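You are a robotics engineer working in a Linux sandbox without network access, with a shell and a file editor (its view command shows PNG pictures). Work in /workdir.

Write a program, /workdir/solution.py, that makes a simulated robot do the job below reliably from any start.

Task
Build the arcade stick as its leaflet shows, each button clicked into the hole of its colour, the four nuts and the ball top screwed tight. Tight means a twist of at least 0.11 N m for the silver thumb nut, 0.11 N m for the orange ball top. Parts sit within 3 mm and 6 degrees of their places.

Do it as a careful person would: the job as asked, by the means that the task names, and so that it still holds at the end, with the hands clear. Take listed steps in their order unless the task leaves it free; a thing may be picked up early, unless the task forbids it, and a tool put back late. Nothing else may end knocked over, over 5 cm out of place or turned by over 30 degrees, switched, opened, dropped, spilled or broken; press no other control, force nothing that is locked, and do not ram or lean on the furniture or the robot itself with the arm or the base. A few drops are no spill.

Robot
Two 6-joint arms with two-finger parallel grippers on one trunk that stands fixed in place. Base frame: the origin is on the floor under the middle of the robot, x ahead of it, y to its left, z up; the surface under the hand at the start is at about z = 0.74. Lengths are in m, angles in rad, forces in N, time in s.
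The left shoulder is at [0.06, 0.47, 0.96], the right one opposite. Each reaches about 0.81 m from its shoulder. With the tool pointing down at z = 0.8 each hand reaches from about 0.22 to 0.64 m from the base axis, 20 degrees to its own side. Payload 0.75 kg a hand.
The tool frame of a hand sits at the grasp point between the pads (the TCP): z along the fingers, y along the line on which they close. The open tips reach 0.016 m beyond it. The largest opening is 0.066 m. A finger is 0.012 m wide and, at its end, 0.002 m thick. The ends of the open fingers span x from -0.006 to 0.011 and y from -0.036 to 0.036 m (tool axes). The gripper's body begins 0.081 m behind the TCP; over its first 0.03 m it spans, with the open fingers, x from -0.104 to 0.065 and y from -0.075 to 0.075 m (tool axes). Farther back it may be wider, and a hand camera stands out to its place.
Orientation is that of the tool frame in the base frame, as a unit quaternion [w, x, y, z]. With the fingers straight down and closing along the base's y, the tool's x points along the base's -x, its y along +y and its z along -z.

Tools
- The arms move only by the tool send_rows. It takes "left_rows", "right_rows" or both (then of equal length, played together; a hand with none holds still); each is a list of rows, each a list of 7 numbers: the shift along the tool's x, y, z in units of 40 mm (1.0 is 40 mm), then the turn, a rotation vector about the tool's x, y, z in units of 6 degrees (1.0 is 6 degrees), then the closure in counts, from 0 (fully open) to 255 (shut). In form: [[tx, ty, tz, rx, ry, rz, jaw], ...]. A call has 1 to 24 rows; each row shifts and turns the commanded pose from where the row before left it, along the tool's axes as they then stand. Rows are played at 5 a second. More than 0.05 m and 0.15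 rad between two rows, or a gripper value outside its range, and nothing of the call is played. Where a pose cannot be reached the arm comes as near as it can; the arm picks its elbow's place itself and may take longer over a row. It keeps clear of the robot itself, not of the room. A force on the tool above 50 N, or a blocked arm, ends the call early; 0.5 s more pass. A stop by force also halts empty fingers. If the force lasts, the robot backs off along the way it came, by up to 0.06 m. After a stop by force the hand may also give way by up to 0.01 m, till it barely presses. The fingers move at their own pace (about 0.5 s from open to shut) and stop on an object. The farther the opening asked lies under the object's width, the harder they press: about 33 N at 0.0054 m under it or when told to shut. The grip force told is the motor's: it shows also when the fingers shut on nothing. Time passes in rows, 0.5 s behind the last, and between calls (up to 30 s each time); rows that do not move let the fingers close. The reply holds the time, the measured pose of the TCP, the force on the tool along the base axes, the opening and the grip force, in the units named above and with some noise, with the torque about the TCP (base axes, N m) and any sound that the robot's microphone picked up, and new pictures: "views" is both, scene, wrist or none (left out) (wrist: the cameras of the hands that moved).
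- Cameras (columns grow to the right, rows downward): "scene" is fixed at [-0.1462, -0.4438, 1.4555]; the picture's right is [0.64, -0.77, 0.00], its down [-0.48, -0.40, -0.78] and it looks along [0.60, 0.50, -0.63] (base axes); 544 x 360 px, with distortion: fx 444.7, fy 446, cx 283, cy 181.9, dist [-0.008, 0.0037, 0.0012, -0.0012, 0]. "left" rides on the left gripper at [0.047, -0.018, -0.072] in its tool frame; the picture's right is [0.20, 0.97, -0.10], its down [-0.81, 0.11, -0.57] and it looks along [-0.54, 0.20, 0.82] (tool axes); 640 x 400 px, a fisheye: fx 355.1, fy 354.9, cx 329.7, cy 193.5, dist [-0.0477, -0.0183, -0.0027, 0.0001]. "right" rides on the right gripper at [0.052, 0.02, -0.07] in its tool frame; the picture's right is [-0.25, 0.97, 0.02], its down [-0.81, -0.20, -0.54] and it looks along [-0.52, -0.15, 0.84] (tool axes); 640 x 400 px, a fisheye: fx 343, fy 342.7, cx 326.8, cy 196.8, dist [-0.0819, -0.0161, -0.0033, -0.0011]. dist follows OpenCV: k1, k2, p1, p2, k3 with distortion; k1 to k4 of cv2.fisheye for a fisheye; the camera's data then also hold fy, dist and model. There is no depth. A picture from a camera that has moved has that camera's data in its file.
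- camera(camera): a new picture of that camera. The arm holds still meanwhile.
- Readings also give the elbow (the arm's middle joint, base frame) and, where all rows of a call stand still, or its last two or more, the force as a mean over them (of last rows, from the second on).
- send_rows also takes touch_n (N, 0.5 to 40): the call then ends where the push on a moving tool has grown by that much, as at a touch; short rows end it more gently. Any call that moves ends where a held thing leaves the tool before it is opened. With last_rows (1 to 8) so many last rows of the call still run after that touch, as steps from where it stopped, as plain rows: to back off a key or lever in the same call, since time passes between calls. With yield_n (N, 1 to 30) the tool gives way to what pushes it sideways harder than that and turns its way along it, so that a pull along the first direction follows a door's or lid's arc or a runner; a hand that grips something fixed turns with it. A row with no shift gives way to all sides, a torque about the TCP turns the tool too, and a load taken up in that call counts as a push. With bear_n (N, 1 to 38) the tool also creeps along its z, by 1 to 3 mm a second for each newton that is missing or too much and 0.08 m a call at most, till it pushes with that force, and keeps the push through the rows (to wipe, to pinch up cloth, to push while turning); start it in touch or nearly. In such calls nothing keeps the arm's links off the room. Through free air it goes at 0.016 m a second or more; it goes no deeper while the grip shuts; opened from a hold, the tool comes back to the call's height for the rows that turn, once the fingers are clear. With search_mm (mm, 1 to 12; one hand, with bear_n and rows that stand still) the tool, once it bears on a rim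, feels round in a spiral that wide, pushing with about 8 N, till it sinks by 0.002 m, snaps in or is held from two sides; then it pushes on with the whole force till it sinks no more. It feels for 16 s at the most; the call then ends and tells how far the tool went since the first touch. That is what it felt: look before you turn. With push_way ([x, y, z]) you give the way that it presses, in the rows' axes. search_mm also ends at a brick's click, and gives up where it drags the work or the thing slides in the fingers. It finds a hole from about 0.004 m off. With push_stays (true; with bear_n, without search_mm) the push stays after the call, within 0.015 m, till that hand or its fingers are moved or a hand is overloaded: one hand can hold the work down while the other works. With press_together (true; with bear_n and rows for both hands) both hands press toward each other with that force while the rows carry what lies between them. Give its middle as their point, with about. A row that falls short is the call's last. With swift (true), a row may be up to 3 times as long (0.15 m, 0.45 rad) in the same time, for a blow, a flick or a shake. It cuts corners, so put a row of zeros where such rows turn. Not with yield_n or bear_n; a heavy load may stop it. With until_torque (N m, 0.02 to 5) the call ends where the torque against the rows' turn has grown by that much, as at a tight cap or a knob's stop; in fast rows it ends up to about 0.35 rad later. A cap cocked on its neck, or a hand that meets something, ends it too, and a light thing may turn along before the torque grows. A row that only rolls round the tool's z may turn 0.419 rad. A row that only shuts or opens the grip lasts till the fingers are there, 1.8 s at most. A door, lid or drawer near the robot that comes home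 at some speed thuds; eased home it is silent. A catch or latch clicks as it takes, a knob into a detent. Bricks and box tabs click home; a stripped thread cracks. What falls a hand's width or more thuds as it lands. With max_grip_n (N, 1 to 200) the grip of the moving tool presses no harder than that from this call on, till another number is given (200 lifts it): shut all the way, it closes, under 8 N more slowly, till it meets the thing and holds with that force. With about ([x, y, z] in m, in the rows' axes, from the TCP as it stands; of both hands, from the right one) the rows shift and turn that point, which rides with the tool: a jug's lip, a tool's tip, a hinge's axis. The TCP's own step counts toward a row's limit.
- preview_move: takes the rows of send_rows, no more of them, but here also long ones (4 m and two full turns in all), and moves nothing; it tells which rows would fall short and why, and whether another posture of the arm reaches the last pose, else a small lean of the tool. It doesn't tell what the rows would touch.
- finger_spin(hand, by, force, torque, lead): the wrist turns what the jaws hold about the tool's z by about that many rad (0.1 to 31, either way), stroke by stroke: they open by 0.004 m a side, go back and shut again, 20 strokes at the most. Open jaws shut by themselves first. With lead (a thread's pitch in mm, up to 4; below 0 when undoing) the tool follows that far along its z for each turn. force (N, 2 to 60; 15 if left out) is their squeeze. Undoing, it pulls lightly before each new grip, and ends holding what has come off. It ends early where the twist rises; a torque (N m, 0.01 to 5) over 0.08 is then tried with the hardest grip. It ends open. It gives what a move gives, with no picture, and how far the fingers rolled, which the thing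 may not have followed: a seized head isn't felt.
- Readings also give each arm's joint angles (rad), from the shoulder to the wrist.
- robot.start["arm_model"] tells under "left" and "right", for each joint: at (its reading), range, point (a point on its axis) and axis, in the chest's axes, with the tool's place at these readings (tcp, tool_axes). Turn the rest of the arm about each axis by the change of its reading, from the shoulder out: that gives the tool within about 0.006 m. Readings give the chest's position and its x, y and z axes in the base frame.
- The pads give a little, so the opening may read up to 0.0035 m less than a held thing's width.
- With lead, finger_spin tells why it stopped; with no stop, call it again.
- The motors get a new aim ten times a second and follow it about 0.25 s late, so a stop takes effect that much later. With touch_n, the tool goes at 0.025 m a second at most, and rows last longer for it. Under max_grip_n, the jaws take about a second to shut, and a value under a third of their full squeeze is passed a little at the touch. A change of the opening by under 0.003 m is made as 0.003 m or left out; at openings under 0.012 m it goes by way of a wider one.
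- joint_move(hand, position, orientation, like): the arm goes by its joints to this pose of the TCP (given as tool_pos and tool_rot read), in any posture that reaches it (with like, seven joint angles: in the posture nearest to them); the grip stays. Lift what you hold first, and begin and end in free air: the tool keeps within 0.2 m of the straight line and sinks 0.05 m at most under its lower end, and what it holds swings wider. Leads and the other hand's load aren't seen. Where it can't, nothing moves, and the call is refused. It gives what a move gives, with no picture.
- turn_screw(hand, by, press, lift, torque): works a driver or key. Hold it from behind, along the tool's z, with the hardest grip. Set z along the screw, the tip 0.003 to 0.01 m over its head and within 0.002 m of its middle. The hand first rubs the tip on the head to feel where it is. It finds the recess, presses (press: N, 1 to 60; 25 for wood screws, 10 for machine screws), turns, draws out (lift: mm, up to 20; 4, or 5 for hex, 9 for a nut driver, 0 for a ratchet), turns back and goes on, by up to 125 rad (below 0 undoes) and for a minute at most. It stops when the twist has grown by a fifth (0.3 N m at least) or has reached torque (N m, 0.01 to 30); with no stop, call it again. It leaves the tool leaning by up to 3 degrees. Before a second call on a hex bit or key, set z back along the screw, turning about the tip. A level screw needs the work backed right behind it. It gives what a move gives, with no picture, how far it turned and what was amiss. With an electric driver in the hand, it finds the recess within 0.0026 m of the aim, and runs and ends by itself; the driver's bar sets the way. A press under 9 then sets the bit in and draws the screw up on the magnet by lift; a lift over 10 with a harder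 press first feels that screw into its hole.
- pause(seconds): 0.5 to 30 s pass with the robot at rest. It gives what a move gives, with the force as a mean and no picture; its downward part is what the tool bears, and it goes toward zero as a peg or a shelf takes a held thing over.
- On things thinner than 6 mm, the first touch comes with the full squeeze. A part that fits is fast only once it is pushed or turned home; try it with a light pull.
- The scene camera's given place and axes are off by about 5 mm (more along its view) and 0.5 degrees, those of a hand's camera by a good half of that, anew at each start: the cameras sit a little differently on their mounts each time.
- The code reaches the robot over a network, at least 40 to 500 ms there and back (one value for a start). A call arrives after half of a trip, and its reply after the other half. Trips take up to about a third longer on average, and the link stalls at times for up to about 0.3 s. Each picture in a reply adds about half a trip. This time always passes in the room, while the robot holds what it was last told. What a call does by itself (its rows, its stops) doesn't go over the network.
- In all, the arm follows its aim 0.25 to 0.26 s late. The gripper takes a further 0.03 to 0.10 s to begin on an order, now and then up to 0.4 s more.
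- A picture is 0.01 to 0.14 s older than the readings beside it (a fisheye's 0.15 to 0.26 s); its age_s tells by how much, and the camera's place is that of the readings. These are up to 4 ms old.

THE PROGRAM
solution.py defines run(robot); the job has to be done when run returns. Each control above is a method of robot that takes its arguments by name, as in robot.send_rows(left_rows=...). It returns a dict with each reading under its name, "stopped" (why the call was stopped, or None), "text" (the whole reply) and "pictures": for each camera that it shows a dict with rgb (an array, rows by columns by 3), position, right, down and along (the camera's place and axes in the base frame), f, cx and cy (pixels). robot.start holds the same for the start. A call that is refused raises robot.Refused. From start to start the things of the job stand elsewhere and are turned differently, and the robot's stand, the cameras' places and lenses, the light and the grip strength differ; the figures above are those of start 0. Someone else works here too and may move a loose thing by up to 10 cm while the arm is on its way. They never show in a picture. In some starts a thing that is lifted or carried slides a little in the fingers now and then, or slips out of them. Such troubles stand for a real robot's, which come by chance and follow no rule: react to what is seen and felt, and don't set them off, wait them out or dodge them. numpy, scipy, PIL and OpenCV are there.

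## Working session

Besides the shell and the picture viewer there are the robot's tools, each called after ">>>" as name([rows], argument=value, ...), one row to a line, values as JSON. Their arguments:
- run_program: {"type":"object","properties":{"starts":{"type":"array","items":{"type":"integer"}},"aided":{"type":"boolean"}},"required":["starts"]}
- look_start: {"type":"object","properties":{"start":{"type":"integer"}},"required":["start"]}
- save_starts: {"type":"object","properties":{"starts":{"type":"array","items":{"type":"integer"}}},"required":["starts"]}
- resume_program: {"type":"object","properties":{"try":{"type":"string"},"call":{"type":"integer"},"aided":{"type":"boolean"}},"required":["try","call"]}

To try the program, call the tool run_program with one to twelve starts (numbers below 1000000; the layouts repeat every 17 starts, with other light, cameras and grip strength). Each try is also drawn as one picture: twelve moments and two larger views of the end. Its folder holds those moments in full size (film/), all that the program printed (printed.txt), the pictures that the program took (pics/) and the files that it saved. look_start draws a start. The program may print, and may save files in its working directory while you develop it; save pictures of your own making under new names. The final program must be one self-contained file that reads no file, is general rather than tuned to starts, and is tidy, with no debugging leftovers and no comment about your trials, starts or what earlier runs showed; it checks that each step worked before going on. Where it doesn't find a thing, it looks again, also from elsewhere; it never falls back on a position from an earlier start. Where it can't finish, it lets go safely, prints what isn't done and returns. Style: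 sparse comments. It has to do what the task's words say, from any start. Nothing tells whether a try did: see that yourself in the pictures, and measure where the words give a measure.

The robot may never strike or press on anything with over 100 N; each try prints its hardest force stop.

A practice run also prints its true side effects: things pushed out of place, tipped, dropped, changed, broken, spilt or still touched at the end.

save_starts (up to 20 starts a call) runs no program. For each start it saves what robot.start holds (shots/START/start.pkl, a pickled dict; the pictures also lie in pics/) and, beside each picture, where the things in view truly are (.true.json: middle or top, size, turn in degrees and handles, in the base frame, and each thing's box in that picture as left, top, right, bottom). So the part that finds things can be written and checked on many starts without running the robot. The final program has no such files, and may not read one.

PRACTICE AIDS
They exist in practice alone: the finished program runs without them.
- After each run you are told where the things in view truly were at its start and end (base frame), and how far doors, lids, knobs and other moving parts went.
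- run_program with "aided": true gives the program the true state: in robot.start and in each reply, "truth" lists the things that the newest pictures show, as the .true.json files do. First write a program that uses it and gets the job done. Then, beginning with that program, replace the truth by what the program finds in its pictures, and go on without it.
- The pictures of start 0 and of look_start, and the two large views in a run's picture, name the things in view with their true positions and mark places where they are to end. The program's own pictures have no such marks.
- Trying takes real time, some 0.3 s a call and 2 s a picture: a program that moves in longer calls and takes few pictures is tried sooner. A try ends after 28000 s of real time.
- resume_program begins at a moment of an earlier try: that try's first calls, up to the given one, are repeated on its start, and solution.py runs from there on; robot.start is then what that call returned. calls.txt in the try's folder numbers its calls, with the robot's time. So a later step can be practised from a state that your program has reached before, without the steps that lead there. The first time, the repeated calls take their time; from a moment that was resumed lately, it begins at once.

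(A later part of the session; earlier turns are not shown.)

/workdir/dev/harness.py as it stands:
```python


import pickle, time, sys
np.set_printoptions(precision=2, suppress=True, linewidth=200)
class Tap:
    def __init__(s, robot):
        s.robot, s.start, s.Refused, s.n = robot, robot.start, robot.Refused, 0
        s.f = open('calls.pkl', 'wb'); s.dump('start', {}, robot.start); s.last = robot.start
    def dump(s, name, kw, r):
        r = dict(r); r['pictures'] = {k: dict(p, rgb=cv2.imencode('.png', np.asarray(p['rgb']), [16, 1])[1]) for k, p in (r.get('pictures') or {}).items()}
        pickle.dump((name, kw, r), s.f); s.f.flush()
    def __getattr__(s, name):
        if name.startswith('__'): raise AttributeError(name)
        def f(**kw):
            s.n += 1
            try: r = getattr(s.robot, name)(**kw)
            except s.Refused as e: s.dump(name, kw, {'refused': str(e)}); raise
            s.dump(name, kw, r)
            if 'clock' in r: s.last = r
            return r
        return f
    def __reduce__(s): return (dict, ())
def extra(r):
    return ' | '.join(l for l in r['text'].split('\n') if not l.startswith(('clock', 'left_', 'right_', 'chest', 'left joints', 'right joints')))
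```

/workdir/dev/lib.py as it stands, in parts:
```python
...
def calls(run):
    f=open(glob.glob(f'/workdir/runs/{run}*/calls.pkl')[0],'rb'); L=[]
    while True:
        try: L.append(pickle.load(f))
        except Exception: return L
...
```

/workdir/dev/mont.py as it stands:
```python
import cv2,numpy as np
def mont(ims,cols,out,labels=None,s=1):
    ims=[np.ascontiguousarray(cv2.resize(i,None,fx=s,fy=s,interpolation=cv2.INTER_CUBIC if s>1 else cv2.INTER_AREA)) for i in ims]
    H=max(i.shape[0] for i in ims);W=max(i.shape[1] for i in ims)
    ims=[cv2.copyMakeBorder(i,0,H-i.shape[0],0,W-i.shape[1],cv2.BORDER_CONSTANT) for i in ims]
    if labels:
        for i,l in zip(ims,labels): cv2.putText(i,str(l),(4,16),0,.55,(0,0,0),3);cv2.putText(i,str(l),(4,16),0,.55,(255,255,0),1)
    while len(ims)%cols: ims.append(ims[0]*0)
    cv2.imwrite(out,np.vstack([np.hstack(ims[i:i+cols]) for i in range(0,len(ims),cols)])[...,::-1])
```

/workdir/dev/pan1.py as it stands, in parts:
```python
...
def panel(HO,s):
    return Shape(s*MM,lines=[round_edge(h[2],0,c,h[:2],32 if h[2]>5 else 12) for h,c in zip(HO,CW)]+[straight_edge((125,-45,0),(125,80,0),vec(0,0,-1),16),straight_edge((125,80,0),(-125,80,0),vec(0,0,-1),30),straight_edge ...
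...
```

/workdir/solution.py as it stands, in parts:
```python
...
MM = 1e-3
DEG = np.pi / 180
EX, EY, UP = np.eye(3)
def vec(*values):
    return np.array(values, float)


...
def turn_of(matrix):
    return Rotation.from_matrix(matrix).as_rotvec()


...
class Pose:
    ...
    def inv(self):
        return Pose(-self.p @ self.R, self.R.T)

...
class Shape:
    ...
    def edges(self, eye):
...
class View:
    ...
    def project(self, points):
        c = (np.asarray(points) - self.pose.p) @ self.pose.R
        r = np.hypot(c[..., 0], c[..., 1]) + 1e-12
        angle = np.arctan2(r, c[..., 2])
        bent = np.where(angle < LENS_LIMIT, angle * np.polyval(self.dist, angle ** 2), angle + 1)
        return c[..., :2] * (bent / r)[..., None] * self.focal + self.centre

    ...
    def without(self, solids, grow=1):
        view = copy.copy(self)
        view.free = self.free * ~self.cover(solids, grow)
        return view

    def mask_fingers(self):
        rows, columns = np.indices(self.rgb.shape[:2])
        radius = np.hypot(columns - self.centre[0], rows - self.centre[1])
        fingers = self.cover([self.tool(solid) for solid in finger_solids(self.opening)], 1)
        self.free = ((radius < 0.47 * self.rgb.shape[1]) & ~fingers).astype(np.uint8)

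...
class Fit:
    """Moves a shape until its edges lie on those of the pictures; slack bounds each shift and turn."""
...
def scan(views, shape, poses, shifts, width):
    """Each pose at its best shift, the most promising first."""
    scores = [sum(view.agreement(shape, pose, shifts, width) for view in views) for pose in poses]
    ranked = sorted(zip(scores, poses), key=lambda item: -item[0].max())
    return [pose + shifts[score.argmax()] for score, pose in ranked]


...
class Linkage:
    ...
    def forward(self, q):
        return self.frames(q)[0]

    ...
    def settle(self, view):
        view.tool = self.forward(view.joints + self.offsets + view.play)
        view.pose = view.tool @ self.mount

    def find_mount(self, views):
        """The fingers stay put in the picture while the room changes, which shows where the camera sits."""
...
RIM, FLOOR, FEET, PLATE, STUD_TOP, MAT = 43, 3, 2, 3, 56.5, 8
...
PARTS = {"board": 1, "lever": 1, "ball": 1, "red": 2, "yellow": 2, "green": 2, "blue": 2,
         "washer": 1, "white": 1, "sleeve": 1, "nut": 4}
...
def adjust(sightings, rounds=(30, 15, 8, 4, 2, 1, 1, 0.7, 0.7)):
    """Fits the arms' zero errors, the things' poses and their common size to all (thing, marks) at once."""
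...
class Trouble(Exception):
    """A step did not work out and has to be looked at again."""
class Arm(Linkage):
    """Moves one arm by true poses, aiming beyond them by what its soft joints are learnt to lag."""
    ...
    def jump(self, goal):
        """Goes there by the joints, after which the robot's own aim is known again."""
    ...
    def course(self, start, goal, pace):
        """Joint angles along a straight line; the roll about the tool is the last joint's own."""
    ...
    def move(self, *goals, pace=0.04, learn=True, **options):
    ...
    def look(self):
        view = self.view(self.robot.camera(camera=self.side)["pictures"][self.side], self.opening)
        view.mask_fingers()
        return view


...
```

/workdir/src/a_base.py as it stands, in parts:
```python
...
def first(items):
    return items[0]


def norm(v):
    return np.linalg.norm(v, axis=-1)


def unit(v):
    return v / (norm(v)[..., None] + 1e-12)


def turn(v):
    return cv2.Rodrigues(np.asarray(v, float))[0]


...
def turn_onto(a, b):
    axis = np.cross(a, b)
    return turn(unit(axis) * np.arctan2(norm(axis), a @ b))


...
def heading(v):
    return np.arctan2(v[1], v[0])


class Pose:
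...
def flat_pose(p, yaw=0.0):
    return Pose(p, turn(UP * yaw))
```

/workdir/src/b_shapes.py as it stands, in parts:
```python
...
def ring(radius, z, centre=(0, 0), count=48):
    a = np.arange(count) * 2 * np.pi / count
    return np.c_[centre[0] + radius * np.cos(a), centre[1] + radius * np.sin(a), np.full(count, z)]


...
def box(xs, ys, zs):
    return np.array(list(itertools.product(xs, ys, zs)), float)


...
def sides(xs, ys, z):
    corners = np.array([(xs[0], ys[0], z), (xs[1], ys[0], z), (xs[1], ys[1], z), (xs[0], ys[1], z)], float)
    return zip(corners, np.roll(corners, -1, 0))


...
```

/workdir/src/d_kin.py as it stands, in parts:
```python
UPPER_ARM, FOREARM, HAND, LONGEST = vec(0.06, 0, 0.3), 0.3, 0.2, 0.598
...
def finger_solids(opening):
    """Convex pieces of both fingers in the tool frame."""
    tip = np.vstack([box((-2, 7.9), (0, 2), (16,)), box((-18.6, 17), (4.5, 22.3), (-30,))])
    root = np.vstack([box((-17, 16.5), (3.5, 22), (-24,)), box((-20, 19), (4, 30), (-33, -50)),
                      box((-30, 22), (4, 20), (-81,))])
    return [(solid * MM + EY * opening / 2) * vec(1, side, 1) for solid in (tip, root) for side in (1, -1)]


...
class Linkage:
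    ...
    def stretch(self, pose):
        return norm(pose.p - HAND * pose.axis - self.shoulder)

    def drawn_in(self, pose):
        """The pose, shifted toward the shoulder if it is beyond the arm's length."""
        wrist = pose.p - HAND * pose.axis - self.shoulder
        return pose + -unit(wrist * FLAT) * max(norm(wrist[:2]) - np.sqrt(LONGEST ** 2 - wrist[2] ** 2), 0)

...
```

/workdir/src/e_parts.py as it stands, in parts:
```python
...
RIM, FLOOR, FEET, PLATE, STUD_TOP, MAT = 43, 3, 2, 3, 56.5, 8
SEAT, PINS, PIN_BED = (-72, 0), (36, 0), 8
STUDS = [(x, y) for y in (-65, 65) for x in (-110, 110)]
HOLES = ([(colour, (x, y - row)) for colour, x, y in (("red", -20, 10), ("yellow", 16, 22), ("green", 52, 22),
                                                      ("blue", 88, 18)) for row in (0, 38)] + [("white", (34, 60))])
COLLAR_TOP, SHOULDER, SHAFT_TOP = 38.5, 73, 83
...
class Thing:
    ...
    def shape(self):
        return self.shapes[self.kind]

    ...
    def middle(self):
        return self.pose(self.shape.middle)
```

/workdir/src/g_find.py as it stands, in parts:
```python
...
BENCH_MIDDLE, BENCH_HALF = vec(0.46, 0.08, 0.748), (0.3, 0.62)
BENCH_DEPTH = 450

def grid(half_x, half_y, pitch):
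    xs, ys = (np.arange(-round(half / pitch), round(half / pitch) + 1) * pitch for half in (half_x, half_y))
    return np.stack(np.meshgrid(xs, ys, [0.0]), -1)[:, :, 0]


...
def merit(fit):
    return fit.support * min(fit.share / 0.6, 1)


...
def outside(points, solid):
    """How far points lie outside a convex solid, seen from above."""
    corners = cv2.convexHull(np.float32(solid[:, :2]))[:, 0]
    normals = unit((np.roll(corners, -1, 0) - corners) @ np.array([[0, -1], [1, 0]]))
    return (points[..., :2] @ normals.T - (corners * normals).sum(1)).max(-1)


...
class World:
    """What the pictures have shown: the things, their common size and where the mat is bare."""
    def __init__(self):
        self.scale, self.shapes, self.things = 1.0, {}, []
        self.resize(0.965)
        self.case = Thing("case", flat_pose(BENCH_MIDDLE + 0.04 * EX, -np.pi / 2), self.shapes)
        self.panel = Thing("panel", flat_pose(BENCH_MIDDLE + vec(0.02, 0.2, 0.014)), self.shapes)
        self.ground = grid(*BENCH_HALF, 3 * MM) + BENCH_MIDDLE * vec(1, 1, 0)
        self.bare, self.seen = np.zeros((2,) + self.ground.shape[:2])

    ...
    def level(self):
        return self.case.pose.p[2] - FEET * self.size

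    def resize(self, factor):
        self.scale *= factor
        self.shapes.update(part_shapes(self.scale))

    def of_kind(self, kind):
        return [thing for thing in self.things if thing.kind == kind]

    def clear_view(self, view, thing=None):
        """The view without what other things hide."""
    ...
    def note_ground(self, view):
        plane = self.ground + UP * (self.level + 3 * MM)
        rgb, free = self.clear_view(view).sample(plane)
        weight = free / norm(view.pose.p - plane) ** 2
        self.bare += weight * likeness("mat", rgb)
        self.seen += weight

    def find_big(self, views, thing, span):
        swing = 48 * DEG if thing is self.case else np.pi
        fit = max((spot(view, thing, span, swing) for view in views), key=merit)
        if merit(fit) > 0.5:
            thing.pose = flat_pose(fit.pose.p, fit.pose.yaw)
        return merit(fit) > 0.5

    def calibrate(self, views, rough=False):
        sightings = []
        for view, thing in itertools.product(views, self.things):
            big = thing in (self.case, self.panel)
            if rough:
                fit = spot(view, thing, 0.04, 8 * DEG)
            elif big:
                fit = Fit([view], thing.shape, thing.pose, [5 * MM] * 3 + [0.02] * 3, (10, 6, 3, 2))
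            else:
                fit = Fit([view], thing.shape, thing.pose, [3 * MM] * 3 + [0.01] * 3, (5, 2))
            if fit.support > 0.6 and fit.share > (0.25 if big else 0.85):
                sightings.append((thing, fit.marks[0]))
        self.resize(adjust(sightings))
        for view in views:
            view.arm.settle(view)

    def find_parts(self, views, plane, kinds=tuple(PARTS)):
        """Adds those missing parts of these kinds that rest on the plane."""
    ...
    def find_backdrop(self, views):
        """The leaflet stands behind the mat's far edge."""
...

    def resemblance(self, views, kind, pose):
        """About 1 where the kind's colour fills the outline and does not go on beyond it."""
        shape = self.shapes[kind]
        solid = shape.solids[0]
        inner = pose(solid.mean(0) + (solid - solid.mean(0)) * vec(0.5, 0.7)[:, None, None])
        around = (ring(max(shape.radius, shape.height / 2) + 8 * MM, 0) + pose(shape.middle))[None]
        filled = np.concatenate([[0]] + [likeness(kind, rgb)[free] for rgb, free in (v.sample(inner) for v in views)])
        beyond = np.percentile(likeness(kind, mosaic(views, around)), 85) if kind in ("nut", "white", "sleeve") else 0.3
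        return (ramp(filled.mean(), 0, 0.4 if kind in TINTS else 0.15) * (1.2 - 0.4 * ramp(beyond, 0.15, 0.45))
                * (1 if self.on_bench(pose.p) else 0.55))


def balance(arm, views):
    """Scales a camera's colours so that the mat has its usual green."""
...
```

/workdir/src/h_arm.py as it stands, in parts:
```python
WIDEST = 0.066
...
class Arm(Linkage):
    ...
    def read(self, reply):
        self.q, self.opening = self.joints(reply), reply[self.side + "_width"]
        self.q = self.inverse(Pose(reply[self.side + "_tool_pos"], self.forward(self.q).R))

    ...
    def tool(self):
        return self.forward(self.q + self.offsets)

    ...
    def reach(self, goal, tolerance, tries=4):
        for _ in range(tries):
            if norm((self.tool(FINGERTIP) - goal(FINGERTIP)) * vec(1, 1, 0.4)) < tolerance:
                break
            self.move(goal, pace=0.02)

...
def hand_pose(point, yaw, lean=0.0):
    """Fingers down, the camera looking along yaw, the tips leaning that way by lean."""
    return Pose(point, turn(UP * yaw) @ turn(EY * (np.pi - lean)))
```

View /workdir/v/a.png

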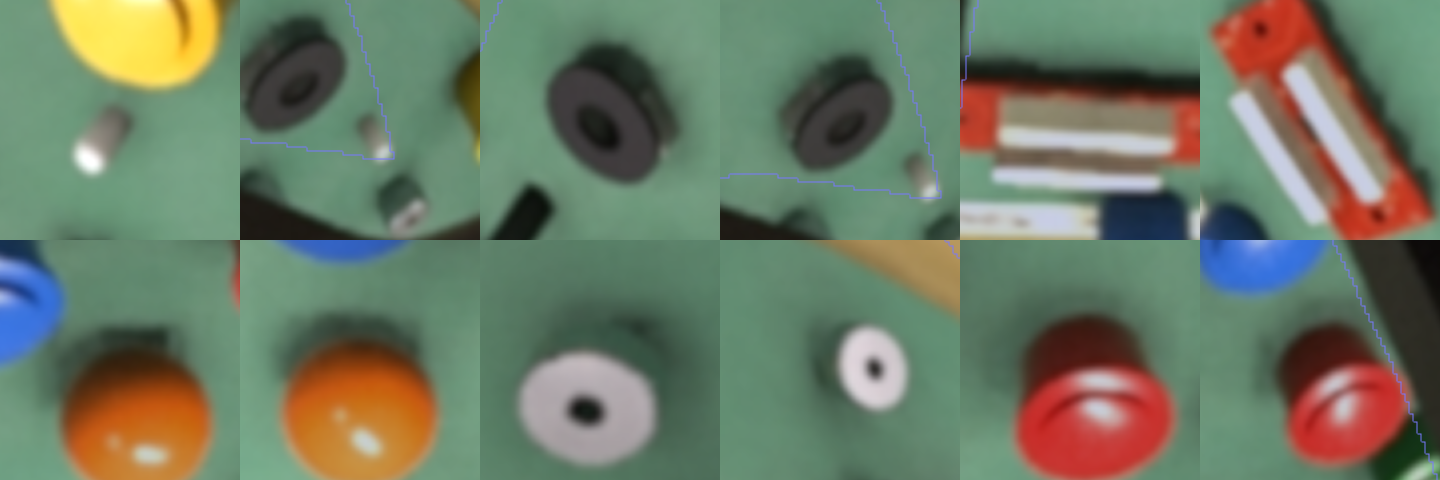

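View /workdir/v/b.png

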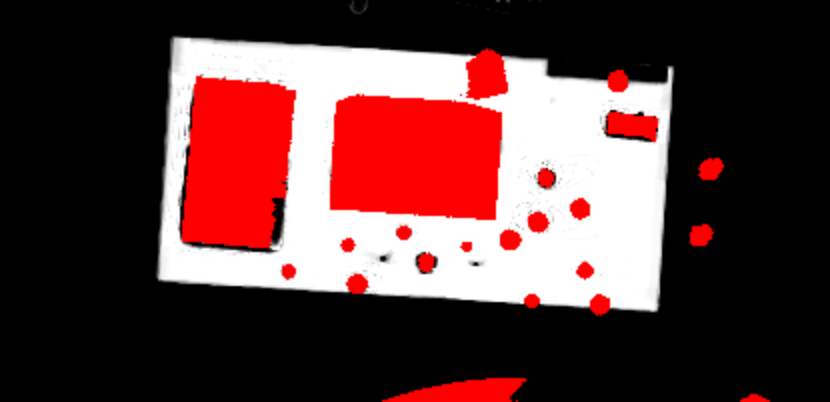

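```bash
cd /workdir && cat > src/i_plan.py <<'E'


LEANS = np.array([0, 8, 16, 24, 32, 40, 48, 56, -12, -24, -36, -48]) * DEG
SYMMETRY = {"board": 2, "lever": 4, "panel": 1}
SCREWED = ("nut", "ball")
RELAY_COST = 2.5


class Grip:
    """A way to hold a part: where the pads meet it (mm), how wide it is there and how the hand stands to it."""

    def __init__(self, size, point, width, yaw, lean, pad=(3, 11), spare=7, cost=0.0):
        self.point, self.width, self.lean, self.cost = vec(*point) * size, width * size, lean, cost
        self.opening = min(self.width + 2 * spare * MM, WIDEST)
        self.pad = vec(pad[0], 0, pad[1]) * MM
        self.tool = hand_pose(self.point, yaw, lean) @ Pose(-self.pad)


def hole_grips(size, pairs, leans):
    """Grips on the panel with each finger in a hole."""
    grips = []
    for pair, lean, half_turn in itertools.product(pairs, leans, (0, np.pi)):
        a, b = (vec(*HOLES[index][1], PLATE / 2) for index in pair)
        grips.append(Grip(size, (a + b) / 2, norm(a - b) - 28.5, heading(a - b) + np.pi / 2 + half_turn, lean, (3, 10)))
    return grips


def grips_of(kind, size, standing):
    if kind == "panel":
        return hole_grips(size, ((0, 3), (1, 2)), LEANS)
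    if kind == "board":
        return ([Grip(size, (0, 0, 8), 30, yaw, lean, (3, 13.5)) for yaw in (0, np.pi) for lean in LEANS]
                + [Grip(size, (0, y, 8), 44, np.pi / 2, lean, (3, 13.5), 5, 0.7) for y in (-11.5, 11.5) for lean in LEANS])
    if kind == "lever":
        return [Grip(size, (0, 0, 60), 9, yaw * DEG, lean, (2, 8), 10) for yaw in range(0, 90, 18) for lean in LEANS]
    height, width, pad = {"nut": (9.5, 18.6, (2, 11)), "ball": (17, 34.2, (2, 9)), "sleeve": (24, 13, (3, 10)),
                          "washer": (1, 36, (3, 13)), "white": (21.2, 27, (3, 12))}.get(kind, (21.2, 33, (3, 12)))
    grips = [Grip(size, (0, 0, height), width, 0, lean, pad) for lean in LEANS]
    if kind in SCREWED:
        grips[0] = Grip(size, (0, 0, height), width, 0, 0, (0, pad[1]))
    return grips


def hand_points(opening):
    """Points on the hand in the tool frame, each with the radius that it stands for."""
    solids = finger_solids(opening)
    shares = vec(0, 0.1, 0.2, 0.35, 0.5, 0.75, 1)[:, None, None]
    tips = np.vstack([np.vstack(solid[:4] + shares * (solid[4:] - solid[:4])) for solid in solids[:2]])
    body = np.vstack([box(np.linspace(-96, 57, 7), np.linspace(-67, 67, 7), (-81,)),
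                      box((-96, 57), np.linspace(-67, 67, 5), (-111,)), box((40, 60), (-28, 0, 28), (-68,))]) * MM
    fingers = np.vstack([tips, *solids[2:]])
    return np.vstack([fingers, body]), np.r_[np.zeros(len(fingers)), np.full(len(body), 14 * MM)]


class Room:
    """The things as upright prisms, for keeping the hand and its load clear of them."""

    def __init__(self, world, handled=None):
        self.world, self.prisms = world, []
        case, size = world.case.pose, world.size
        for thing in world.things:
            if thing is world.case:
                solids = [box((a[0], 0.97 * b[0]), (a[1], 0.97 * b[1]), (RIM,)) for a, b in sides((-125, 125), (-80, 80), 0)]
                solids += [ring(3, STUD_TOP, stud, 6) for stud in STUDS] + [box((-125, 125), (-80, 80), (FLOOR,))]
                solids = [case(solid * size) for solid in solids]
            else:
                solids = [] if thing is handled else thing.solids
            for solid in solids:
                corners = cv2.approxPolyDP(cv2.convexHull(np.float32(solid[:, :2] / MM)), 0.3, True)[:, 0] * MM
                normals = unit((np.roll(corners, -1, 0) - corners) @ np.array([[0, -1], [1, 0]]))
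                self.prisms.append((normals.T, (corners * normals).sum(1), solid[:, 2].max()))

    def gaps(self, points, radii):
        behind = self.world.backdrop.inv(points)
        gaps = 0.2 * behind[:, 2] - behind[:, 0] - radii + 0.01
        gaps = np.minimum(gaps, np.where(radii > 0, behind[:, 2] - 0.012, 1))
        for normals, offsets, top in self.prisms:
            low = np.flatnonzero(points[:, 2] < top + 0.03)
            if len(low):
                beside = (points[low, :2] @ normals - offsets).max(1) - radii[low]
                gaps[low] = np.minimum(gaps[low], np.maximum(beside, points[low, 2] - top - radii[low] / 3))
        return gaps

    def crowding(self, tool, opening):
        points, radii = hand_points(opening)
        gap = self.gaps(tool(points), radii).min()
        return np.inf if gap < 0 else 4 * np.exp(-gap / (3 * MM))

    def clear(self, arm, poses, margin):
        points, radii = hand_points(arm.jaw if arm.load is None else arm.opening)
        if arm.load is not None:
            load = arm.hold(np.vstack([np.linspace(solid, np.roll(solid, 3, 0), 1 + 80 // len(solid))
                                       for solid in arm.load.shape.solids[:1] for solid in (solid,)][0]))
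            load = np.vstack([load, arm.hold(ring(min(arm.load.shape.radius, 0.02), 0, count=8))])
            points, radii = np.vstack([points, load]), np.r_[radii, np.full(len(load), 4 * MM)]
        return all(self.gaps(pose(points), radii).min() > margin for pose in poses)


def strain(arm, tool):
    """How awkward a pose is for an arm; infinite where it is out of reach."""
    spare = LONGEST - max(arm.stretch(tool), arm.stretch(tool + 0.04 * UP))
    if spare < 3 * MM:
        return np.inf
    margins = arm.margins(tool)
    if margins.min() < 0.06:
        return np.inf
    return (np.pi - tool.tilt) ** 2 * 3 + np.exp(-spare / 0.012) + np.exp(-margins[3:] / 0.3).sum() - 0.1 * margins[5]


def ways(room, arms, kind, pose, grips):
    """For each arm and grip that can hold the part at this pose: the cost, and the pose turned to suit."""
    count = SYMMETRY.get(kind, 24 if pose.tilt < 0.5 else 2)
    turned = [pose @ flat_pose((0, 0, 0), 2 * np.pi * k / count) for k in range(count)]
    found = {}
    for arm, grip in itertools.product(arms, grips):
        best = (np.inf, None)
        for cost, variant in sorted(((strain(arm, p @ grip.tool) + grip.cost, p) for p in turned), key=first):
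            if cost + 0.1 < best[0]:
                best = min(best, (cost + room.crowding(variant @ grip.tool, grip.opening), variant), key=first)
        if best[1] is not None:
            found[arm, grip] = best
    return found


class Leg:
    """One arm takes a part from its start to an end with one grip."""

    def __init__(self, starts, ends):
        self.cost = np.inf
        for key, (cost, start) in starts.items():
            if key in ends and cost + ends[key][0] < self.cost:
                (self.arm, self.grip), self.start, self.end, self.cost = key, start, ends[key][1], cost + ends[key][0]


def cheapest(found, count):
    return [grip for _, grip in sorted(found, key=lambda key: found[key][0])[:count]]


def plan_leg(world, arms, thing, goal):
    """The leg to the goal or, where that is hard, to a bare spot from which it is easy."""
    room, kind = Room(world, thing), thing.kind
    grips = grips_of(kind, world.size, thing.pose.tilt < 0.5)
    starts = ways(room, arms, kind, thing.squared, grips)
    ends = ways(room, arms, kind, goal, grips[:1] if kind in SCREWED else grips)
    best = Leg(starts, ends)
    best.final, least = True, best.cost
    if not starts or not ends or least < min(map(first, starts.values())) + min(map(first, ends.values())) + RELAY_COST:
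        return best
    grips = list(dict.fromkeys(cheapest(starts, 12) + cheapest(ends, 6)))
    takers = [min(found, key=lambda key: found[key][0])[0] for found in (starts, ends)]
    for place in world.bare_spots(thing, takers)[:6]:
        for yaw in range(0, 180, 45) if kind == "board" else (0,):
            stop = ways(room, arms, kind, flat_pose(place, yaw * DEG), grips)
            leg = Leg(starts, stop)
            total = leg.cost + Leg(stop, ends).cost + RELAY_COST
            if total < least:
                best, least, leg.final = leg, total, False
    return best
E
python3 - <<'E'
s=open('src/e_parts.py').read()
s=s.replace('''        return self.pose(self.shape.middle)
''','''        return self.pose(self.shape.middle)

    @property
    def squared(self):
        """The pose stood upright or, for a fallen part, rolled until its y is level."""
        if self.pose.tilt < 0.5:
            return self.pose.turned(turn_onto(self.pose.axis, UP), self.pose(1.5 * self.shape.middle))
        return Pose(self.pose.p, turn(UP * heading(self.pose.axis)) @ turn(EY * self.pose.tilt))
''')
open('src/e_parts.py','w').write(s)
s=open('src/g_find.py').read()
s=s.replace('''    def find_big(''','''    def open_ground(self, besides=()):
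        """How far each place on the mat lies from its edge, from fixtures and from things."""
        free = np.uint8(self.bare > 0.7 * self.seen)
        for thing in self.things:
            near = norm((self.ground - thing.middle)[..., :2]) < thing.shape.radius + 0.03
            if thing not in besides:
                free[near] &= outside(self.ground[near], np.vstack(thing.solids)) > 0
        return cv2.distanceTransform(free, cv2.DIST_L2, 5) * GROUND_PITCH

    def bare_spots(self, thing, arms):
        """Places to put a thing down, those handiest for these arms first."""
        spare = self.open_ground([thing]) - thing.shape.radius
        far = [np.maximum(norm((self.ground - arm.shoulder)[..., :2]) - 0.5, 0) for arm in arms]
        cost = (far[0] / 0.12) ** 2 + (far[1] / 0.08) ** 2 + 4 * np.exp(-spare / 0.008) + norm(self.ground - thing.middle * FLAT)
        cost[spare < 4 * MM] = np.inf
        spots = []
        while np.isfinite(cost.min()) and len(spots) < 12:
            spots.append(self.ground[np.unravel_index(cost.argmin(), cost.shape)])
            cost[norm(self.ground - spots[-1]) < 0.035] = np.inf
        return [spot + UP * self.level for spot in spots]

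    def find_big(''')
s=s.replace('grid(*BENCH_HALF, 3 * MM)','grid(*BENCH_HALF, GROUND_PITCH)').replace('BENCH_DEPTH = 450','BENCH_DEPTH, GROUND_PITCH = 450, 3 * MM')
open('src/g_find.py','w').write(s)
E
cd dev; cat > plan0.py <<'E'
from lib import *
for n in sys.argv[1:]:
    S,A,V,W=pickle.load(open(f'/tmp/b{n}.pkl','rb')); arms=list(A.values()); t0=time.time(); out=[]
    top=RIM+PLATE
    steps=[('board',(*PINS,PIN_BED)),('lever',(*SEAT,FLOOR)),('panel',(0,0,RIM))]+[('nut',(*s,top)) for s in STUDS]+[(c,(*p,top-20.3+5)) for c,p in HOLES]+[('sleeve',(*SEAT,FLOOR+COLLAR_TOP+5)),('washer',(*SEAT,top+25)),('ball',(*SEAT,FLOOR+SHOULDER))]
    for k,p in steps:
        seat=Pose(vec(*p)*W.size); goal=W.case.pose@seat; t=[t for t in W.of_kind(k) if t.seat is None][0]; s=k[:3]+':'
        for i in range(3):
            l=plan_leg(W,arms,t,goal)
            if not np.isfinite(l.cost): s+='XX'; break
            s+=f'{l.arm.side[0]}{l.grip.lean/DEG:.0f}({l.cost:.0f})'; t.pose=l.end
            if l.final: break
        t.pose=goal; t.seat=seat; out.append(s)
    print(int(n)%17,' '.join(out),round(time.time()-t0),flush=True)
E
export OMP_NUM_THREADS=1; (python3 plan0.py 102 103 104 105 106 107 108 109 >/tmp/o1 2>&1 & python3 plan0.py 110 111 112 113 114 115 117 118 >/tmp/o2 2>&1; wait); cat /tmp/o1 /tmp/o2
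```

```text
0 boa:r0(-0)l24(2) lev:XX pan:l8(0) nut:l0(1) nut:XX nut:XX nut:XX red:r0(-0)l8(3) red:r0(-0)l0(2) yel:r0(-0)l16(4) yel:l16(4) gre:l24(5) gre:r24(5) blu:r24(5) blu:r24(5) whi:r0(-0)l24(5) sle:l8(-0) was:l8(-0) bal:r0(-0)l0(-0) 7
1 boa:r24(1) lev:r8(-0)l32(2) pan:l32(2) nut:r8(0)l0(1) nut:l8(-0)r0(1) nut:XX nut:XX red:XX red:r24(5) yel:r24(5) yel:XX gre:r16(4) gre:r8(4) blu:r8(3) blu:r0(3) whi:r24(6) sle:l24(1) was:l24(1) bal:XX 4
2 boa:r8(1)l16(2) lev:r24(1)l0(-0) pan:l0(-0) nut:l0(1) nut:l0(1) nut:l0(1) nut:XX red:r0(-0)l0(2) red:l0(2) yel:l8(3) yel:l-12(4) gre:l0(2) gre:r0(-0)l0(2) blu:l16(4) blu:r0(-0)l0(2) whi:r0(-0)l0(2) sle:l8(1) was:l0(-0) bal:r0(-0)l0(-0) 8
3 boa:r0(-0)l24(1) lev:l40(3) pan:l0(-0) nut:l0(1) nut:l0(1) nut:l0(2) nut:XX red:r0(-0)l0(2) red:l0(2) yel:l8(3) yel:r0(-0)l16(4) gre:r0(-0)l16(4) gre:r0(-0)l8(3) blu:r8(-0)l16(4) blu:r48(4)l8(4) whi:r0(-0)l16(4) sle:l0(-0) was:l0(-0) bal:l0(-0) 9
4 boa:r0(-0)l16(1) lev:r8(0)l0(-0) pan:l0(-0) nut:l0(1) nut:l0(1) nut:l0(2) nut:XX red:r0(-0)l0(2) red:l8(3) yel:r0(-0)l8(3) yel:r0(-0)l16(4) gre:r0(-0)l8(3) gre:r0(-0)l0(3) blu:l16(4) blu:l8(4) whi:r0(-0)l16(4) sle:l8(-0) was:l0(-0) bal:r0(-0)l0(-0) 11
5 boa:XX lev:l40(3) pan:l0(-0) nut:l0(1) nut:l0(1) nut:XX nut:XX red:r0(-0)l0(2) red:l0(2) yel:l8(3) yel:r0(-0)l0(3) gre:r0(-0)l8(3) gre:r0(-0)l0(2) blu:l16(4) blu:r24(5) whi:r0(-0)l16(4) sle:l0(-0) was:l0(-0) bal:l0(-0) 9
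6 boa:r32(2) lev:r24(1)l16(1) pan:l16(0) nut:l0(2) nut:l0(-0)r0(1) nut:XX nut:XX red:r0(-0)l16(4) red:r8(-0)l8(3) yel:r0(-0)l24(5) yel:r0(-0)l16(4) gre:r24(5) gre:r48(4)r16(4) blu:r-12(5) blu:r8(3) whi:XX sle:l8(0) was:l8(-0) bal:XX 7
7 boa:r24(1) lev:r24(2)l0(-0) pan:l0(-0) nut:l0(1) nut:l8(0)r0(1) nut:l0(1) nut:XX red:l0(2) red:r-12(0)l0(2) yel:l24(5) yel:r0(-0)l16(4) gre:l16(4) gre:r16(4) blu:r-12(4) blu:r8(3) whi:r0(-0)l16(4) sle:l0(-0) was:l0(-0) bal:r0(-0)l0(-0) 9
8 boa:r16(1) lev:r40(3) pan:l8(0) nut:r0(-0)l0(1) nut:l0(-0)r0(0) nut:XX nut:XX red:r0(-0)l8(3) red:r0(-0)l0(2) yel:r24(5) yel:r0(-0)l16(4) gre:r16(4) gre:r8(3) blu:r8(3) blu:r0(2) whi:r24(5) sle:l0(0) was:l0(-0) bal:r0(-0)l0(-0) 10
9 boa:XX lev:r16(1)l16(1) pan:l16(0) nut:l0(1) nut:XX nut:XX nut:XX red:r0(-0)l16(4) red:l8(3) yel:r0(-0)l24(5) yel:l16(4) gre:r0(-0)l24(5) gre:r0(-0)l16(4) blu:XX blu:r24(5) whi:XX sle:l8(0) was:l8(0) bal:XX 6
10 boa:r8(0)l24(1) lev:l16(1) pan:l0(-0) nut:l0(1) nut:l0(1) nut:l0(1) nut:XX red:l0(2) red:r0(-0)l0(2) yel:r0(-0)l0(2) yel:r32(2)l0(3) gre:r0(-0)l0(3) gre:r8(-0)l0(2) blu:r24(5) blu:l8(3) whi:r48(3)l8(3) sle:l0(-0) was:l0(-0) bal:r0(-0)l0(-0) 11
11 boa:r40(5)l0(0) lev:l24(1) pan:l0(-0) nut:l0(2) nut:l0(1) nut:l0(1) nut:l0(1) red:l0(2) red:r48(4)l0(2) yel:r8(-0)l0(2) yel:l-12(4) gre:r0(-0)l0(2) gre:r48(3)l0(2) blu:r32(2)l0(2) blu:l0(2) whi:l48(4)l0(2) sle:XX was:l-12(-0) bal:l0(-0) 8
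12 boa:r0(0)l24(1) lev:l24(1) pan:l0(-0) nut:l0(1) nut:l0(1) nut:l0(1) nut:XX red:l0(2) red:l0(2) yel:l16(4) yel:l16(4) gre:r0(-0)l8(3) gre:l0(2) blu:r0(-0)l8(3) blu:r0(-0)l0(2) whi:r0(-0)l8(3) sle:l0(-0) was:l0(-0) bal:r0(-0)l0(-0) 7
13 boa:r24(1) lev:r48(5) pan:XX nut:l0(1) nut:l8(-0)r0(1) nut:XX nut:XX red:XX red:XX yel:XX yel:XX gre:r16(5) gre:r16(4) blu:r8(3) blu:r8(3) whi:XX sle:l24(1) was:l24(1) bal:XX 3
15 boa:r24(1) lev:r48(5) pan:l16(1) nut:l0(1) nut:l0(-0)r0(1) nut:XX nut:XX red:r-12(0)l16(4) red:r24(5) yel:r24(5) yel:r0(-0)l16(4) gre:r16(4) gre:r8(3) blu:r8(3) blu:r0(3) whi:r24(6) sle:XX was:l16(0) bal:XX 5
16 boa:r32(4)l16(1) lev:XX pan:l0(-0) nut:l0(1) nut:l0(1) nut:l0(1) nut:XX red:r0(-0)l0(2) red:r8(-0)l0(2) yel:l16(4) yel:XX gre:r32(2)l8(3) gre:l0(2) blu:r16(1)l16(4) blu:r0(-0)l16(4) whi:r0(-0)l16(4) sle:l0(-0) was:l0(-0) bal:l0(-0) 9
```

```bash
cd /workdir && python3 - <<'E'
s=open('src/g_find.py').read()
s=s.replace('''    @property
    def level(self):
        return self.case.pose.p[2] - FEET * self.size

''','''    @property
    def face(self):
        """What shows of the work from above."""
        return self.case if self.panel.seat is None else self.panel

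''')
s=s.replace('''        self.resize(adjust(sightings))
''','''        self.resize(adjust(sightings))
        self.level = self.case.pose.p[2] - FEET * self.size
''')
s=s.replace('''    def resemblance(''','''    def refind(self, view, thing):
        """Takes a loose thing's exact place from a close picture; false if it is not there."""
        view, shape = self.clear_view(view, thing), thing.shape
        pitch = np.clip(shape.radius / 10, 1.2 * MM, 2 * MM)
        pose = scan([view], shape, [thing.pose], grid(8 * MM, 8 * MM, pitch).reshape(-1, 3), 0.8 * pitch)[0]
        fit = Fit([view], shape, pose, [3 * MM, 3 * MM, 1.2 * MM, 0.02, 0.02, 0.1], (8, 5, 3, 2))
        grade = merit(fit) * (1 if thing is self.panel else self.resemblance([view], thing.kind, fit.pose))
        note('refind', view, thing, fit, grade)  # DEV
        if grade > 0.4:
            thing.pose = fit.pose
        return grade > 0.4

    def hidden_by(self, thing):
        """The solids of the parts that sit on the work's face."""
        under = ("board", "lever", "panel") if self.face is self.panel else ()
        solids = [solid for other in self.things if other.seat is not None and other is not thing
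                  and other.kind not in under for solid in other.solids]
        return solids + [solid for lever in self.of_kind("lever") if under for solid in lever.solids[1:]]

    def follow_work(self, view, load=None, slack=3 * MM):
        """Takes the case's exact place from a picture; false if it is not where it was."""
        face = self.face
        view = view.without(self.hidden_by(face) + (load.solids if load else []), 3)
        fit = Fit([view], face.shape, flat_pose(face.pose.p, face.pose.yaw), [slack, slack, 2 * MM, 0.006, 0.006, 6 * slack],
                  (12, 7, 4, 2))
        note('work', view, face, fit)  # DEV
        if fit.support > 0.5:
            self.put_work(fit.pose)
        return fit.support > 0.5

    def put_work(self, face_pose):
        self.case.pose = face_pose if self.face is self.case else face_pose @ self.panel.seat.inv
        for thing in self.things:
            if thing.seat is not None:
                thing.pose = self.case.pose @ thing.seat

    def resemblance(''')
open('src/g_find.py','w').write(s)
s=open('src/i_plan.py').read()
a=s.index('            load = arm.hold(np.vstack([np.lin'); b=s.index('            points, radii = np.vstack([points, load])')
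s=s[:a]+'''            corners = np.vstack(arm.load.shape.solids)
            spans = [np.linspace(low, high, 2 + int((high - low) / 0.02)) for low, high in zip(corners.min(0), corners.max(0))]
            load = arm.hold(box(*spans))
'''+s[b:]
s=s.replace('np.full(len(load), 4 * MM)','np.zeros(len(load))')
open('src/i_plan.py','w').write(s)
E
cat > src/j_hands.py <<'E'


# Where each hand looks from: x, y, z, then yaw, lean and roll in degrees. The first is also where it waits.
LOOKOUTS = {
    "left": ((.28, .4, .99, 0, -10, 0), (.44, .38, .98, 0, 0, 0), (.53, .22, .97, -10, 10, 0), (.43, .1, .96, -10, 0, 0),
             (.27, .12, .98, 0, -10, 0), (.45, .2, .95, 70, 0, 0), (.33, .3, .88, -20, 25, 0),
             (.35, .33, .96, -85, 5, 0), (.52, .2, .93, -80, 10, 15), (.5, .48, .94, -90, 0, 0)),
    "right": ((.28, -.32, .98, 0, -10, 0), (.44, -.33, .98, 0, 0, 0), (.53, -.2, .97, 0, 10, 0),
              (.42, -.06, .96, 10, 0, 0), (.27, -.05, .98, 0, -10, 0), (.4, -.12, .95, -70, 0, 0),
              (.33, -.22, .88, 25, 25, 0), (.33, -.27, .96, 85, 5, 0), (.52, -.06, .93, 80, 15, -15),
              (.53, -.3, .94, 90, 0, 0))}


def lookout(x, y, z, yaw, lean, roll):
    pose = hand_pose((x, y, z), yaw * DEG, lean * DEG)
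    return pose @ Pose(R=turn(-EX * roll * DEG))


class Hands:
    """Looking, fetching and carrying with two arms, one at a time."""

    def __init__(self, robot):
        self.arms = [Arm(robot, side) for side in ("left", "right")]
        self.world, self.busy = World(), None

    def rest(self, arm):
        return hand_pose(arm.shoulder + vec(0.28, 0, 0.01), 0)

    def survey(self):
        world, views = self.world, []
        self.arms[0].jump(self.rest(self.arms[0]))
        for arm in self.arms[::-1]:
            poses, own = [lookout(*spot) for spot in LOOKOUTS[arm.side]], []
            arm.jump(poses[0])
            for pose in poses:
                arm.move(pose, pose, pose)
                own.append(arm.look())
            arm.move(self.rest(arm))
            arm.find_mount(own)
            for view in own:
                arm.settle(view)
                view.mask_fingers()
            balance(arm, own)
            views += own
        if not (world.find_big(views, world.case, 0.22) and world.find_big(views, world.panel, 0.25)):
            raise Trouble("the case or the panel was not found")
        world.things = [world.case, world.panel]
        world.calibrate(views, rough=True)
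        world.calibrate(views)
        world.find_backdrop(views)
        for kinds in (list(PARTS)[:7], list(PARTS)):
            world.find_parts(views, grid(*BENCH_HALF, 2 * MM) + vec(*BENCH_MIDDLE[:2], world.level), kinds)
            world.calibrate(views)
        for view in views:
            world.note_ground(view)
        log('survey', len(world.things), world.scale, [arm.offsets / DEG for arm in self.arms])  # DEV

    def travel(self, arm, goal):
        """Goes to a pose over the things in between, as low as is safe."""
        if self.busy not in (None, arm):
            self.travel(self.busy, self.rest(self.busy))
        self.busy, room = arm, Room(self.world, arm.load)
        for rise in np.arange(0, 0.16, 0.015):
            height = max(arm.tool.p[2], goal.p[2]) + rise
            over = [arm.drawn_in(pose + UP * (height - pose.p[2])) for pose in (arm.tool, goal)]
            if room.clear(arm, [arm.forward(q + arm.offsets) for q in arm.course(*over, 0.012)], 12 * MM):
                break
        if not arm.in_step:
            arm.move(over[0])
            arm.jump(over[0])
        arm.move(*over, over[1], arm.drawn_in(goal))

    def pick(self, arm, thing, grip):
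        arm.jaw = grip.opening
        self.travel(arm, thing.pose @ grip.tool @ Pose(-0.04 * UP) + 0.01 * UP)
        if not self.world.refind(arm.look(), thing):
            raise Trouble(f"the {thing.kind} is not where it was")
        goal = thing.squared @ grip.tool
        arm.move(goal + 0.02 * UP)
        arm.move(goal, pace=0.01)
        arm.reach(goal, (0.6 if thing.kind in SCREWED else 1.2) * MM)
        arm.grip(0)
        log('gripped', thing.kind, arm.opening / MM, grip.width / MM, goal.inv(arm.tool.p) / MM)  # DEV
        if abs(arm.opening + 1.5 * MM - grip.width) > 4 * MM:
            arm.grip(grip.opening)
            raise Trouble(f"the fingers missed the {thing.kind}")
        hold = arm.tool.inv @ thing.pose
        arm.load, arm.hold, arm.grasp = thing, hold + -EY * hold(grip.point)[1], grip
        arm.move(goal + 0.035 * UP, pace=0.015)
        self.check_hold(arm, arm.look())

    def check_hold(self, arm, view):
        """Sees how the load sits in the fingers."""
        thing = arm.load
        if arm.opening < arm.grasp.width - 6 * MM:
            raise Trouble(f"the {thing.kind} slipped out of the fingers")
        thing.pose = view.tool @ arm.hold
        frame = Pose(thing.pose(arm.grasp.point), turn(UP * heading(view.tool.R[:, 1])))
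        fit = Fit([view], thing.shape, thing.pose, [0.5 * MM, 2 * MM, 2 * MM, 0.08, 0.03, 0.05], (12, 7, 4, 2), frame)
        note('hold', view, thing, fit)  # DEV
        if fit.support > 0.5:
            thing.pose, arm.hold = fit.pose, view.tool.inv @ fit.pose

    def let_go(self, arm):
        thing, arm.load = arm.load, None
        thing.pose = arm.tool @ arm.hold
        arm.grip(arm.opening + 8 * MM)
        arm.move(arm.drawn_in(arm.tool + 0.03 * UP), pace=0.015)

    def put_down(self, arm, pose):
        thing, goal = arm.load, pose @ arm.hold.inv
        self.travel(arm, goal + 0.02 * UP)
        arm.move(goal + 4 * MM * UP, pace=0.01)
        arm.move(goal, pace=0.004, free=False, push=1)
        self.let_go(arm)
        thing.pose = flat_pose(thing.pose.p * FLAT + pose.p * UP, thing.pose.yaw)

    def fetch(self, thing, seat):
        """Gets the part into a hand that can bring it to its seat; gives that arm and the seat turned to suit."""
        for _ in range(4):
            leg = plan_leg(self.world, self.arms, thing, self.world.case.pose @ seat)
            if not np.isfinite(leg.cost):
                raise Trouble(f"no way to bring the {thing.kind} to its place")
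            log('LEG', thing.kind, leg.arm.side, round(leg.grip.lean / DEG), leg.final, leg.start.p / MM, leg.end.p / MM)  # DEV
            thing.pose = leg.start
            self.pick(leg.arm, thing, leg.grip)
            if leg.final:
                return leg.arm, self.world.case.pose.inv @ leg.end
            self.put_down(leg.arm, leg.end)
        raise Trouble(f"the {thing.kind} did not get within reach")
E
cat > src/k_job.py <<'E'


class Job(Hands):
    def lower(self, arm, seat, entry, rest=0.0):
        """Lines the load up over its seat by sight and lowers it past the height at which it meets its guide."""
        world = self.world
        entry, rest = entry * world.size * UP, rest * world.size * UP

        def goal():
            return world.case.pose @ seat @ arm.hold.inv

        self.travel(arm, goal() + entry + (0.045 if arm.load is world.panel else 0.02) * UP)
        for attempt in range(7):
            view = arm.look()
            self.check_hold(arm, view)
            if not world.follow_work(view, arm.load):
                raise Trouble("the case is not where it was")
            arm.reach(goal() + entry + 3.5 * MM * UP, (0.6 if attempt else 2) * MM)
            if attempt:
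                log(' hover', (arm.tool.p - goal().p) / MM)  # DEV
                arm.move(goal() + rest, pace=0.005, free=False)
                log(' down', (arm.tool.p - goal().p) / MM)  # DEV
                if (arm.tool.p - goal().p - rest)[2] < 3 * MM:
                    return
                arm.move(goal() + entry + 4 * MM * UP, pace=0.01)
        raise Trouble(f"the {arm.load.kind} did not go in")

    def inspect(self, arm, thing, seat):
        world = self.world
        arm.jaw = WIDEST
        pose = Pose(world.case.pose(seat.p), arm.tool.R) @ Pose(-0.085 * UP) + 0.02 * UP
        self.travel(arm, pose)
        view = arm.look()
        world.follow_work(view, thing)
        fit = Fit([view.without(world.hidden_by(thing))], thing.shape, thing.pose, [3 * MM] * 3 + [0.05] * 3, (12, 7, 4, 2))
        note('inspect', view, thing, fit)  # DEV
        thing.pose, thing.seat = fit.pose, world.case.pose.inv @ fit.pose
        log('SEAT', thing.kind, (thing.seat.p - seat.p) / MM, turn_of(thing.seat.R @ seat.R.T) / DEG)  # DEV
E
cat >> dev/harness.py <<'E'
TAP = None; NOTE = [0]; T0 = time.time()
def log(*a):
    a = [round(float(x), 3) if isinstance(x, (float, np.floating)) else x for x in a]
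    with open('log.txt', 'a') as f: print(f"{TAP.n}@{TAP.last['clock']:.0f}", *a, file=f)
def note(tag, view, thing, fit, *more):
    NOTE[0] += 1; s = 2
    im = cv2.resize(view.rgb.clip(0, 255).astype(np.uint8), None, fx=s, fy=s, interpolation=cv2.INTER_CUBIC)
    cs, _ = cv2.findContours(cv2.resize(view.free, None, fx=s, fy=s, interpolation=0), cv2.RETR_LIST, cv2.CHAIN_APPROX_SIMPLE); cv2.drawContours(im, cs, -1, (120, 120, 255), 1)
    for u in (view.project(fit.pose(thing.shape.edges(fit.pose.inv(view.pose.p))[0])) + .5) * s - .5: cv2.circle(im, tuple((u * 16).astype(int).tolist()), 28, (255, 0, 255), -1, cv2.LINE_AA, 4)
    cv2.putText(im, f'{NOTE[0]} {tag} {thing.kind} {fit.support:.2f}', (10, 40), 0, 1.2, (255, 255, 0), 2)
    cv2.imwrite(f'n{NOTE[0]:03d}.jpg', im[..., ::-1], [1, 80])
    log(f'   #{NOTE[0]}', tag, thing.kind, f'{fit.support:.2f}/{fit.share:.2f}', (fit.pose(thing.shape.middle) - thing.middle) / MM, (turn_of(fit.pose.R @ thing.pose.R.T) / DEG).round(1), *more)
def begin(robot, state=None):
    global TAP
    TAP = Tap(robot)
    if state is None: return Job(TAP)
    import base64, zlib
    TAP.n, NOTE[0], job = Unp(io.BytesIO(zlib.decompress(base64.b64decode(state)))).load()
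    for a in job.arms: a.robot = TAP
    return job
import io
class Pk(pickle.Pickler):
    def persistent_id(s, o): return o.__name__ if isinstance(o, type) and o.__module__ == Pose.__module__ else None
class Unp(pickle.Unpickler):
    def persistent_load(s, n): return globals()[n]
def checkpoint(job):
    with open(f'state{TAP.n}.pkl', 'wb') as f: Pk(f).dump((TAP.n, NOTE[0], job))
    log('CHECKPOINT', round(time.time() - T0))
STATE = None
E
python3 - <<'E'
s=open('/workdir/dev/harness.py').read()
s=s.replace("            if 'clock' in r: s.last = r\n","            if 'clock' in r: s.last = r\n            if name != 'camera' and extra(r) not in ('', 'Done.'): log('      >>', name, extra(r)[:400])\n")
open('/workdir/dev/harness.py','w').write(s)
E
cat > mk.py <<'E'
import sys,glob,zlib,base64
s=''.join(open(f).read() for f in sorted(glob.glob('/workdir/src/[a-z]_*.py')))
if len(sys.argv)>1:
    s+=open('/workdir/dev/harness.py').read()+open(sys.argv[1]).read()+'\n'
    for a in sys.argv[2:]: s+=('STATE=%r'%base64.b64encode(zlib.compress(open(a,'rb').read())) if a.endswith('.pkl') else a)+'\n'
else: s=''.join(l for l in s.splitlines(True) if '# DEV' not in l)
compile(s,'solution.py','exec'); open('/workdir/solution.py','w').write(s)
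E
cat >> dev/lib.py <<'E'
def note(tag,view,thing,fit,*more): print(tag,thing.kind,f'{fit.support:.2f}/{fit.share:.2f}',(fit.pose(thing.shape.middle)-thing.middle)/MM,(turn_of(fit.pose.R@thing.pose.R.T)/DEG).round(1),*more)
log=print
E
cat > dev/x3.py <<'E'
def run(robot):
    job=begin(robot,STATE); W=job.world
    if STATE is None: job.survey(); checkpoint(job)
    for kind,p,entry in (('board',(*PINS,PIN_BED),7.5),('lever',(*SEAT,FLOOR),10),('panel',(0,0,RIM),13.5)):
        t=W.of_kind(kind)[0]
        if t.seat is not None: continue
        arm,seat=job.fetch(t,Pose(vec(*p)*W.size)); job.lower(arm,seat,entry); job.let_go(arm)
        if kind=='panel': t.seat=seat
        else: job.inspect(arm,t,seat)
        checkpoint(job)
E
python3 mk.py dev/x3.py; cd dev; python3 -c "
from lib import *
for c in calls('012_start0')[1:4]: print(c[2]['text'][:300].replace('\n',' // '))"
```

```text
clock: 1.3 // left_tool_pos: [0.4832, 0.1812, 0.8868] // left_tool_rot: [0.006, -0.005, 1.0, -0.004] // left_force: [1.0, -0.2, 2.1] // left_moment: [0.01, 0.1, 0.1] // left_width: 0.066 // left_finger_force: 0.1 // left_joint angles: [0.599, 0.614, 0.0, 1.241, -0.002, 1.274, 0.609] // left_elbow: [0.243, 0.345, 1.171] // rig
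clock: 2.2 // left_tool_pos: [0.48, 0.181, 0.8788] // left_tool_rot: [0.001, -0.001, 1.0, 0.0] // left_force: [0.5, 0.1, 4.1] // left_moment: [0.07, 0.05, 0.07] // left_width: 0.066 // left_finger_force: 0.0 // left_joint angles: [0.604, 0.623, 0.0, 1.255, -0.002, 1.264, 0.604] // left_elbow: [0.244, 0.3429, 1.169] // right_t
clock: 3.5 // left_tool_pos: [0.4802, 0.1806, 0.8825] // left_tool_rot: [-0.002, 0.002, 1.0, 0.0] // left_force: [-2.1, 0.8, -2.7] // left_moment: [0.0, -0.11, 0.12] // left_width: 0.066 // left_finger_force: 0.1 // left_joint angles: [0.602, 0.623, 0.0, 1.239, 0.003, 1.281, 0.597] // left_elbow: [0.244, 0.3429, 1.169] // rig
```

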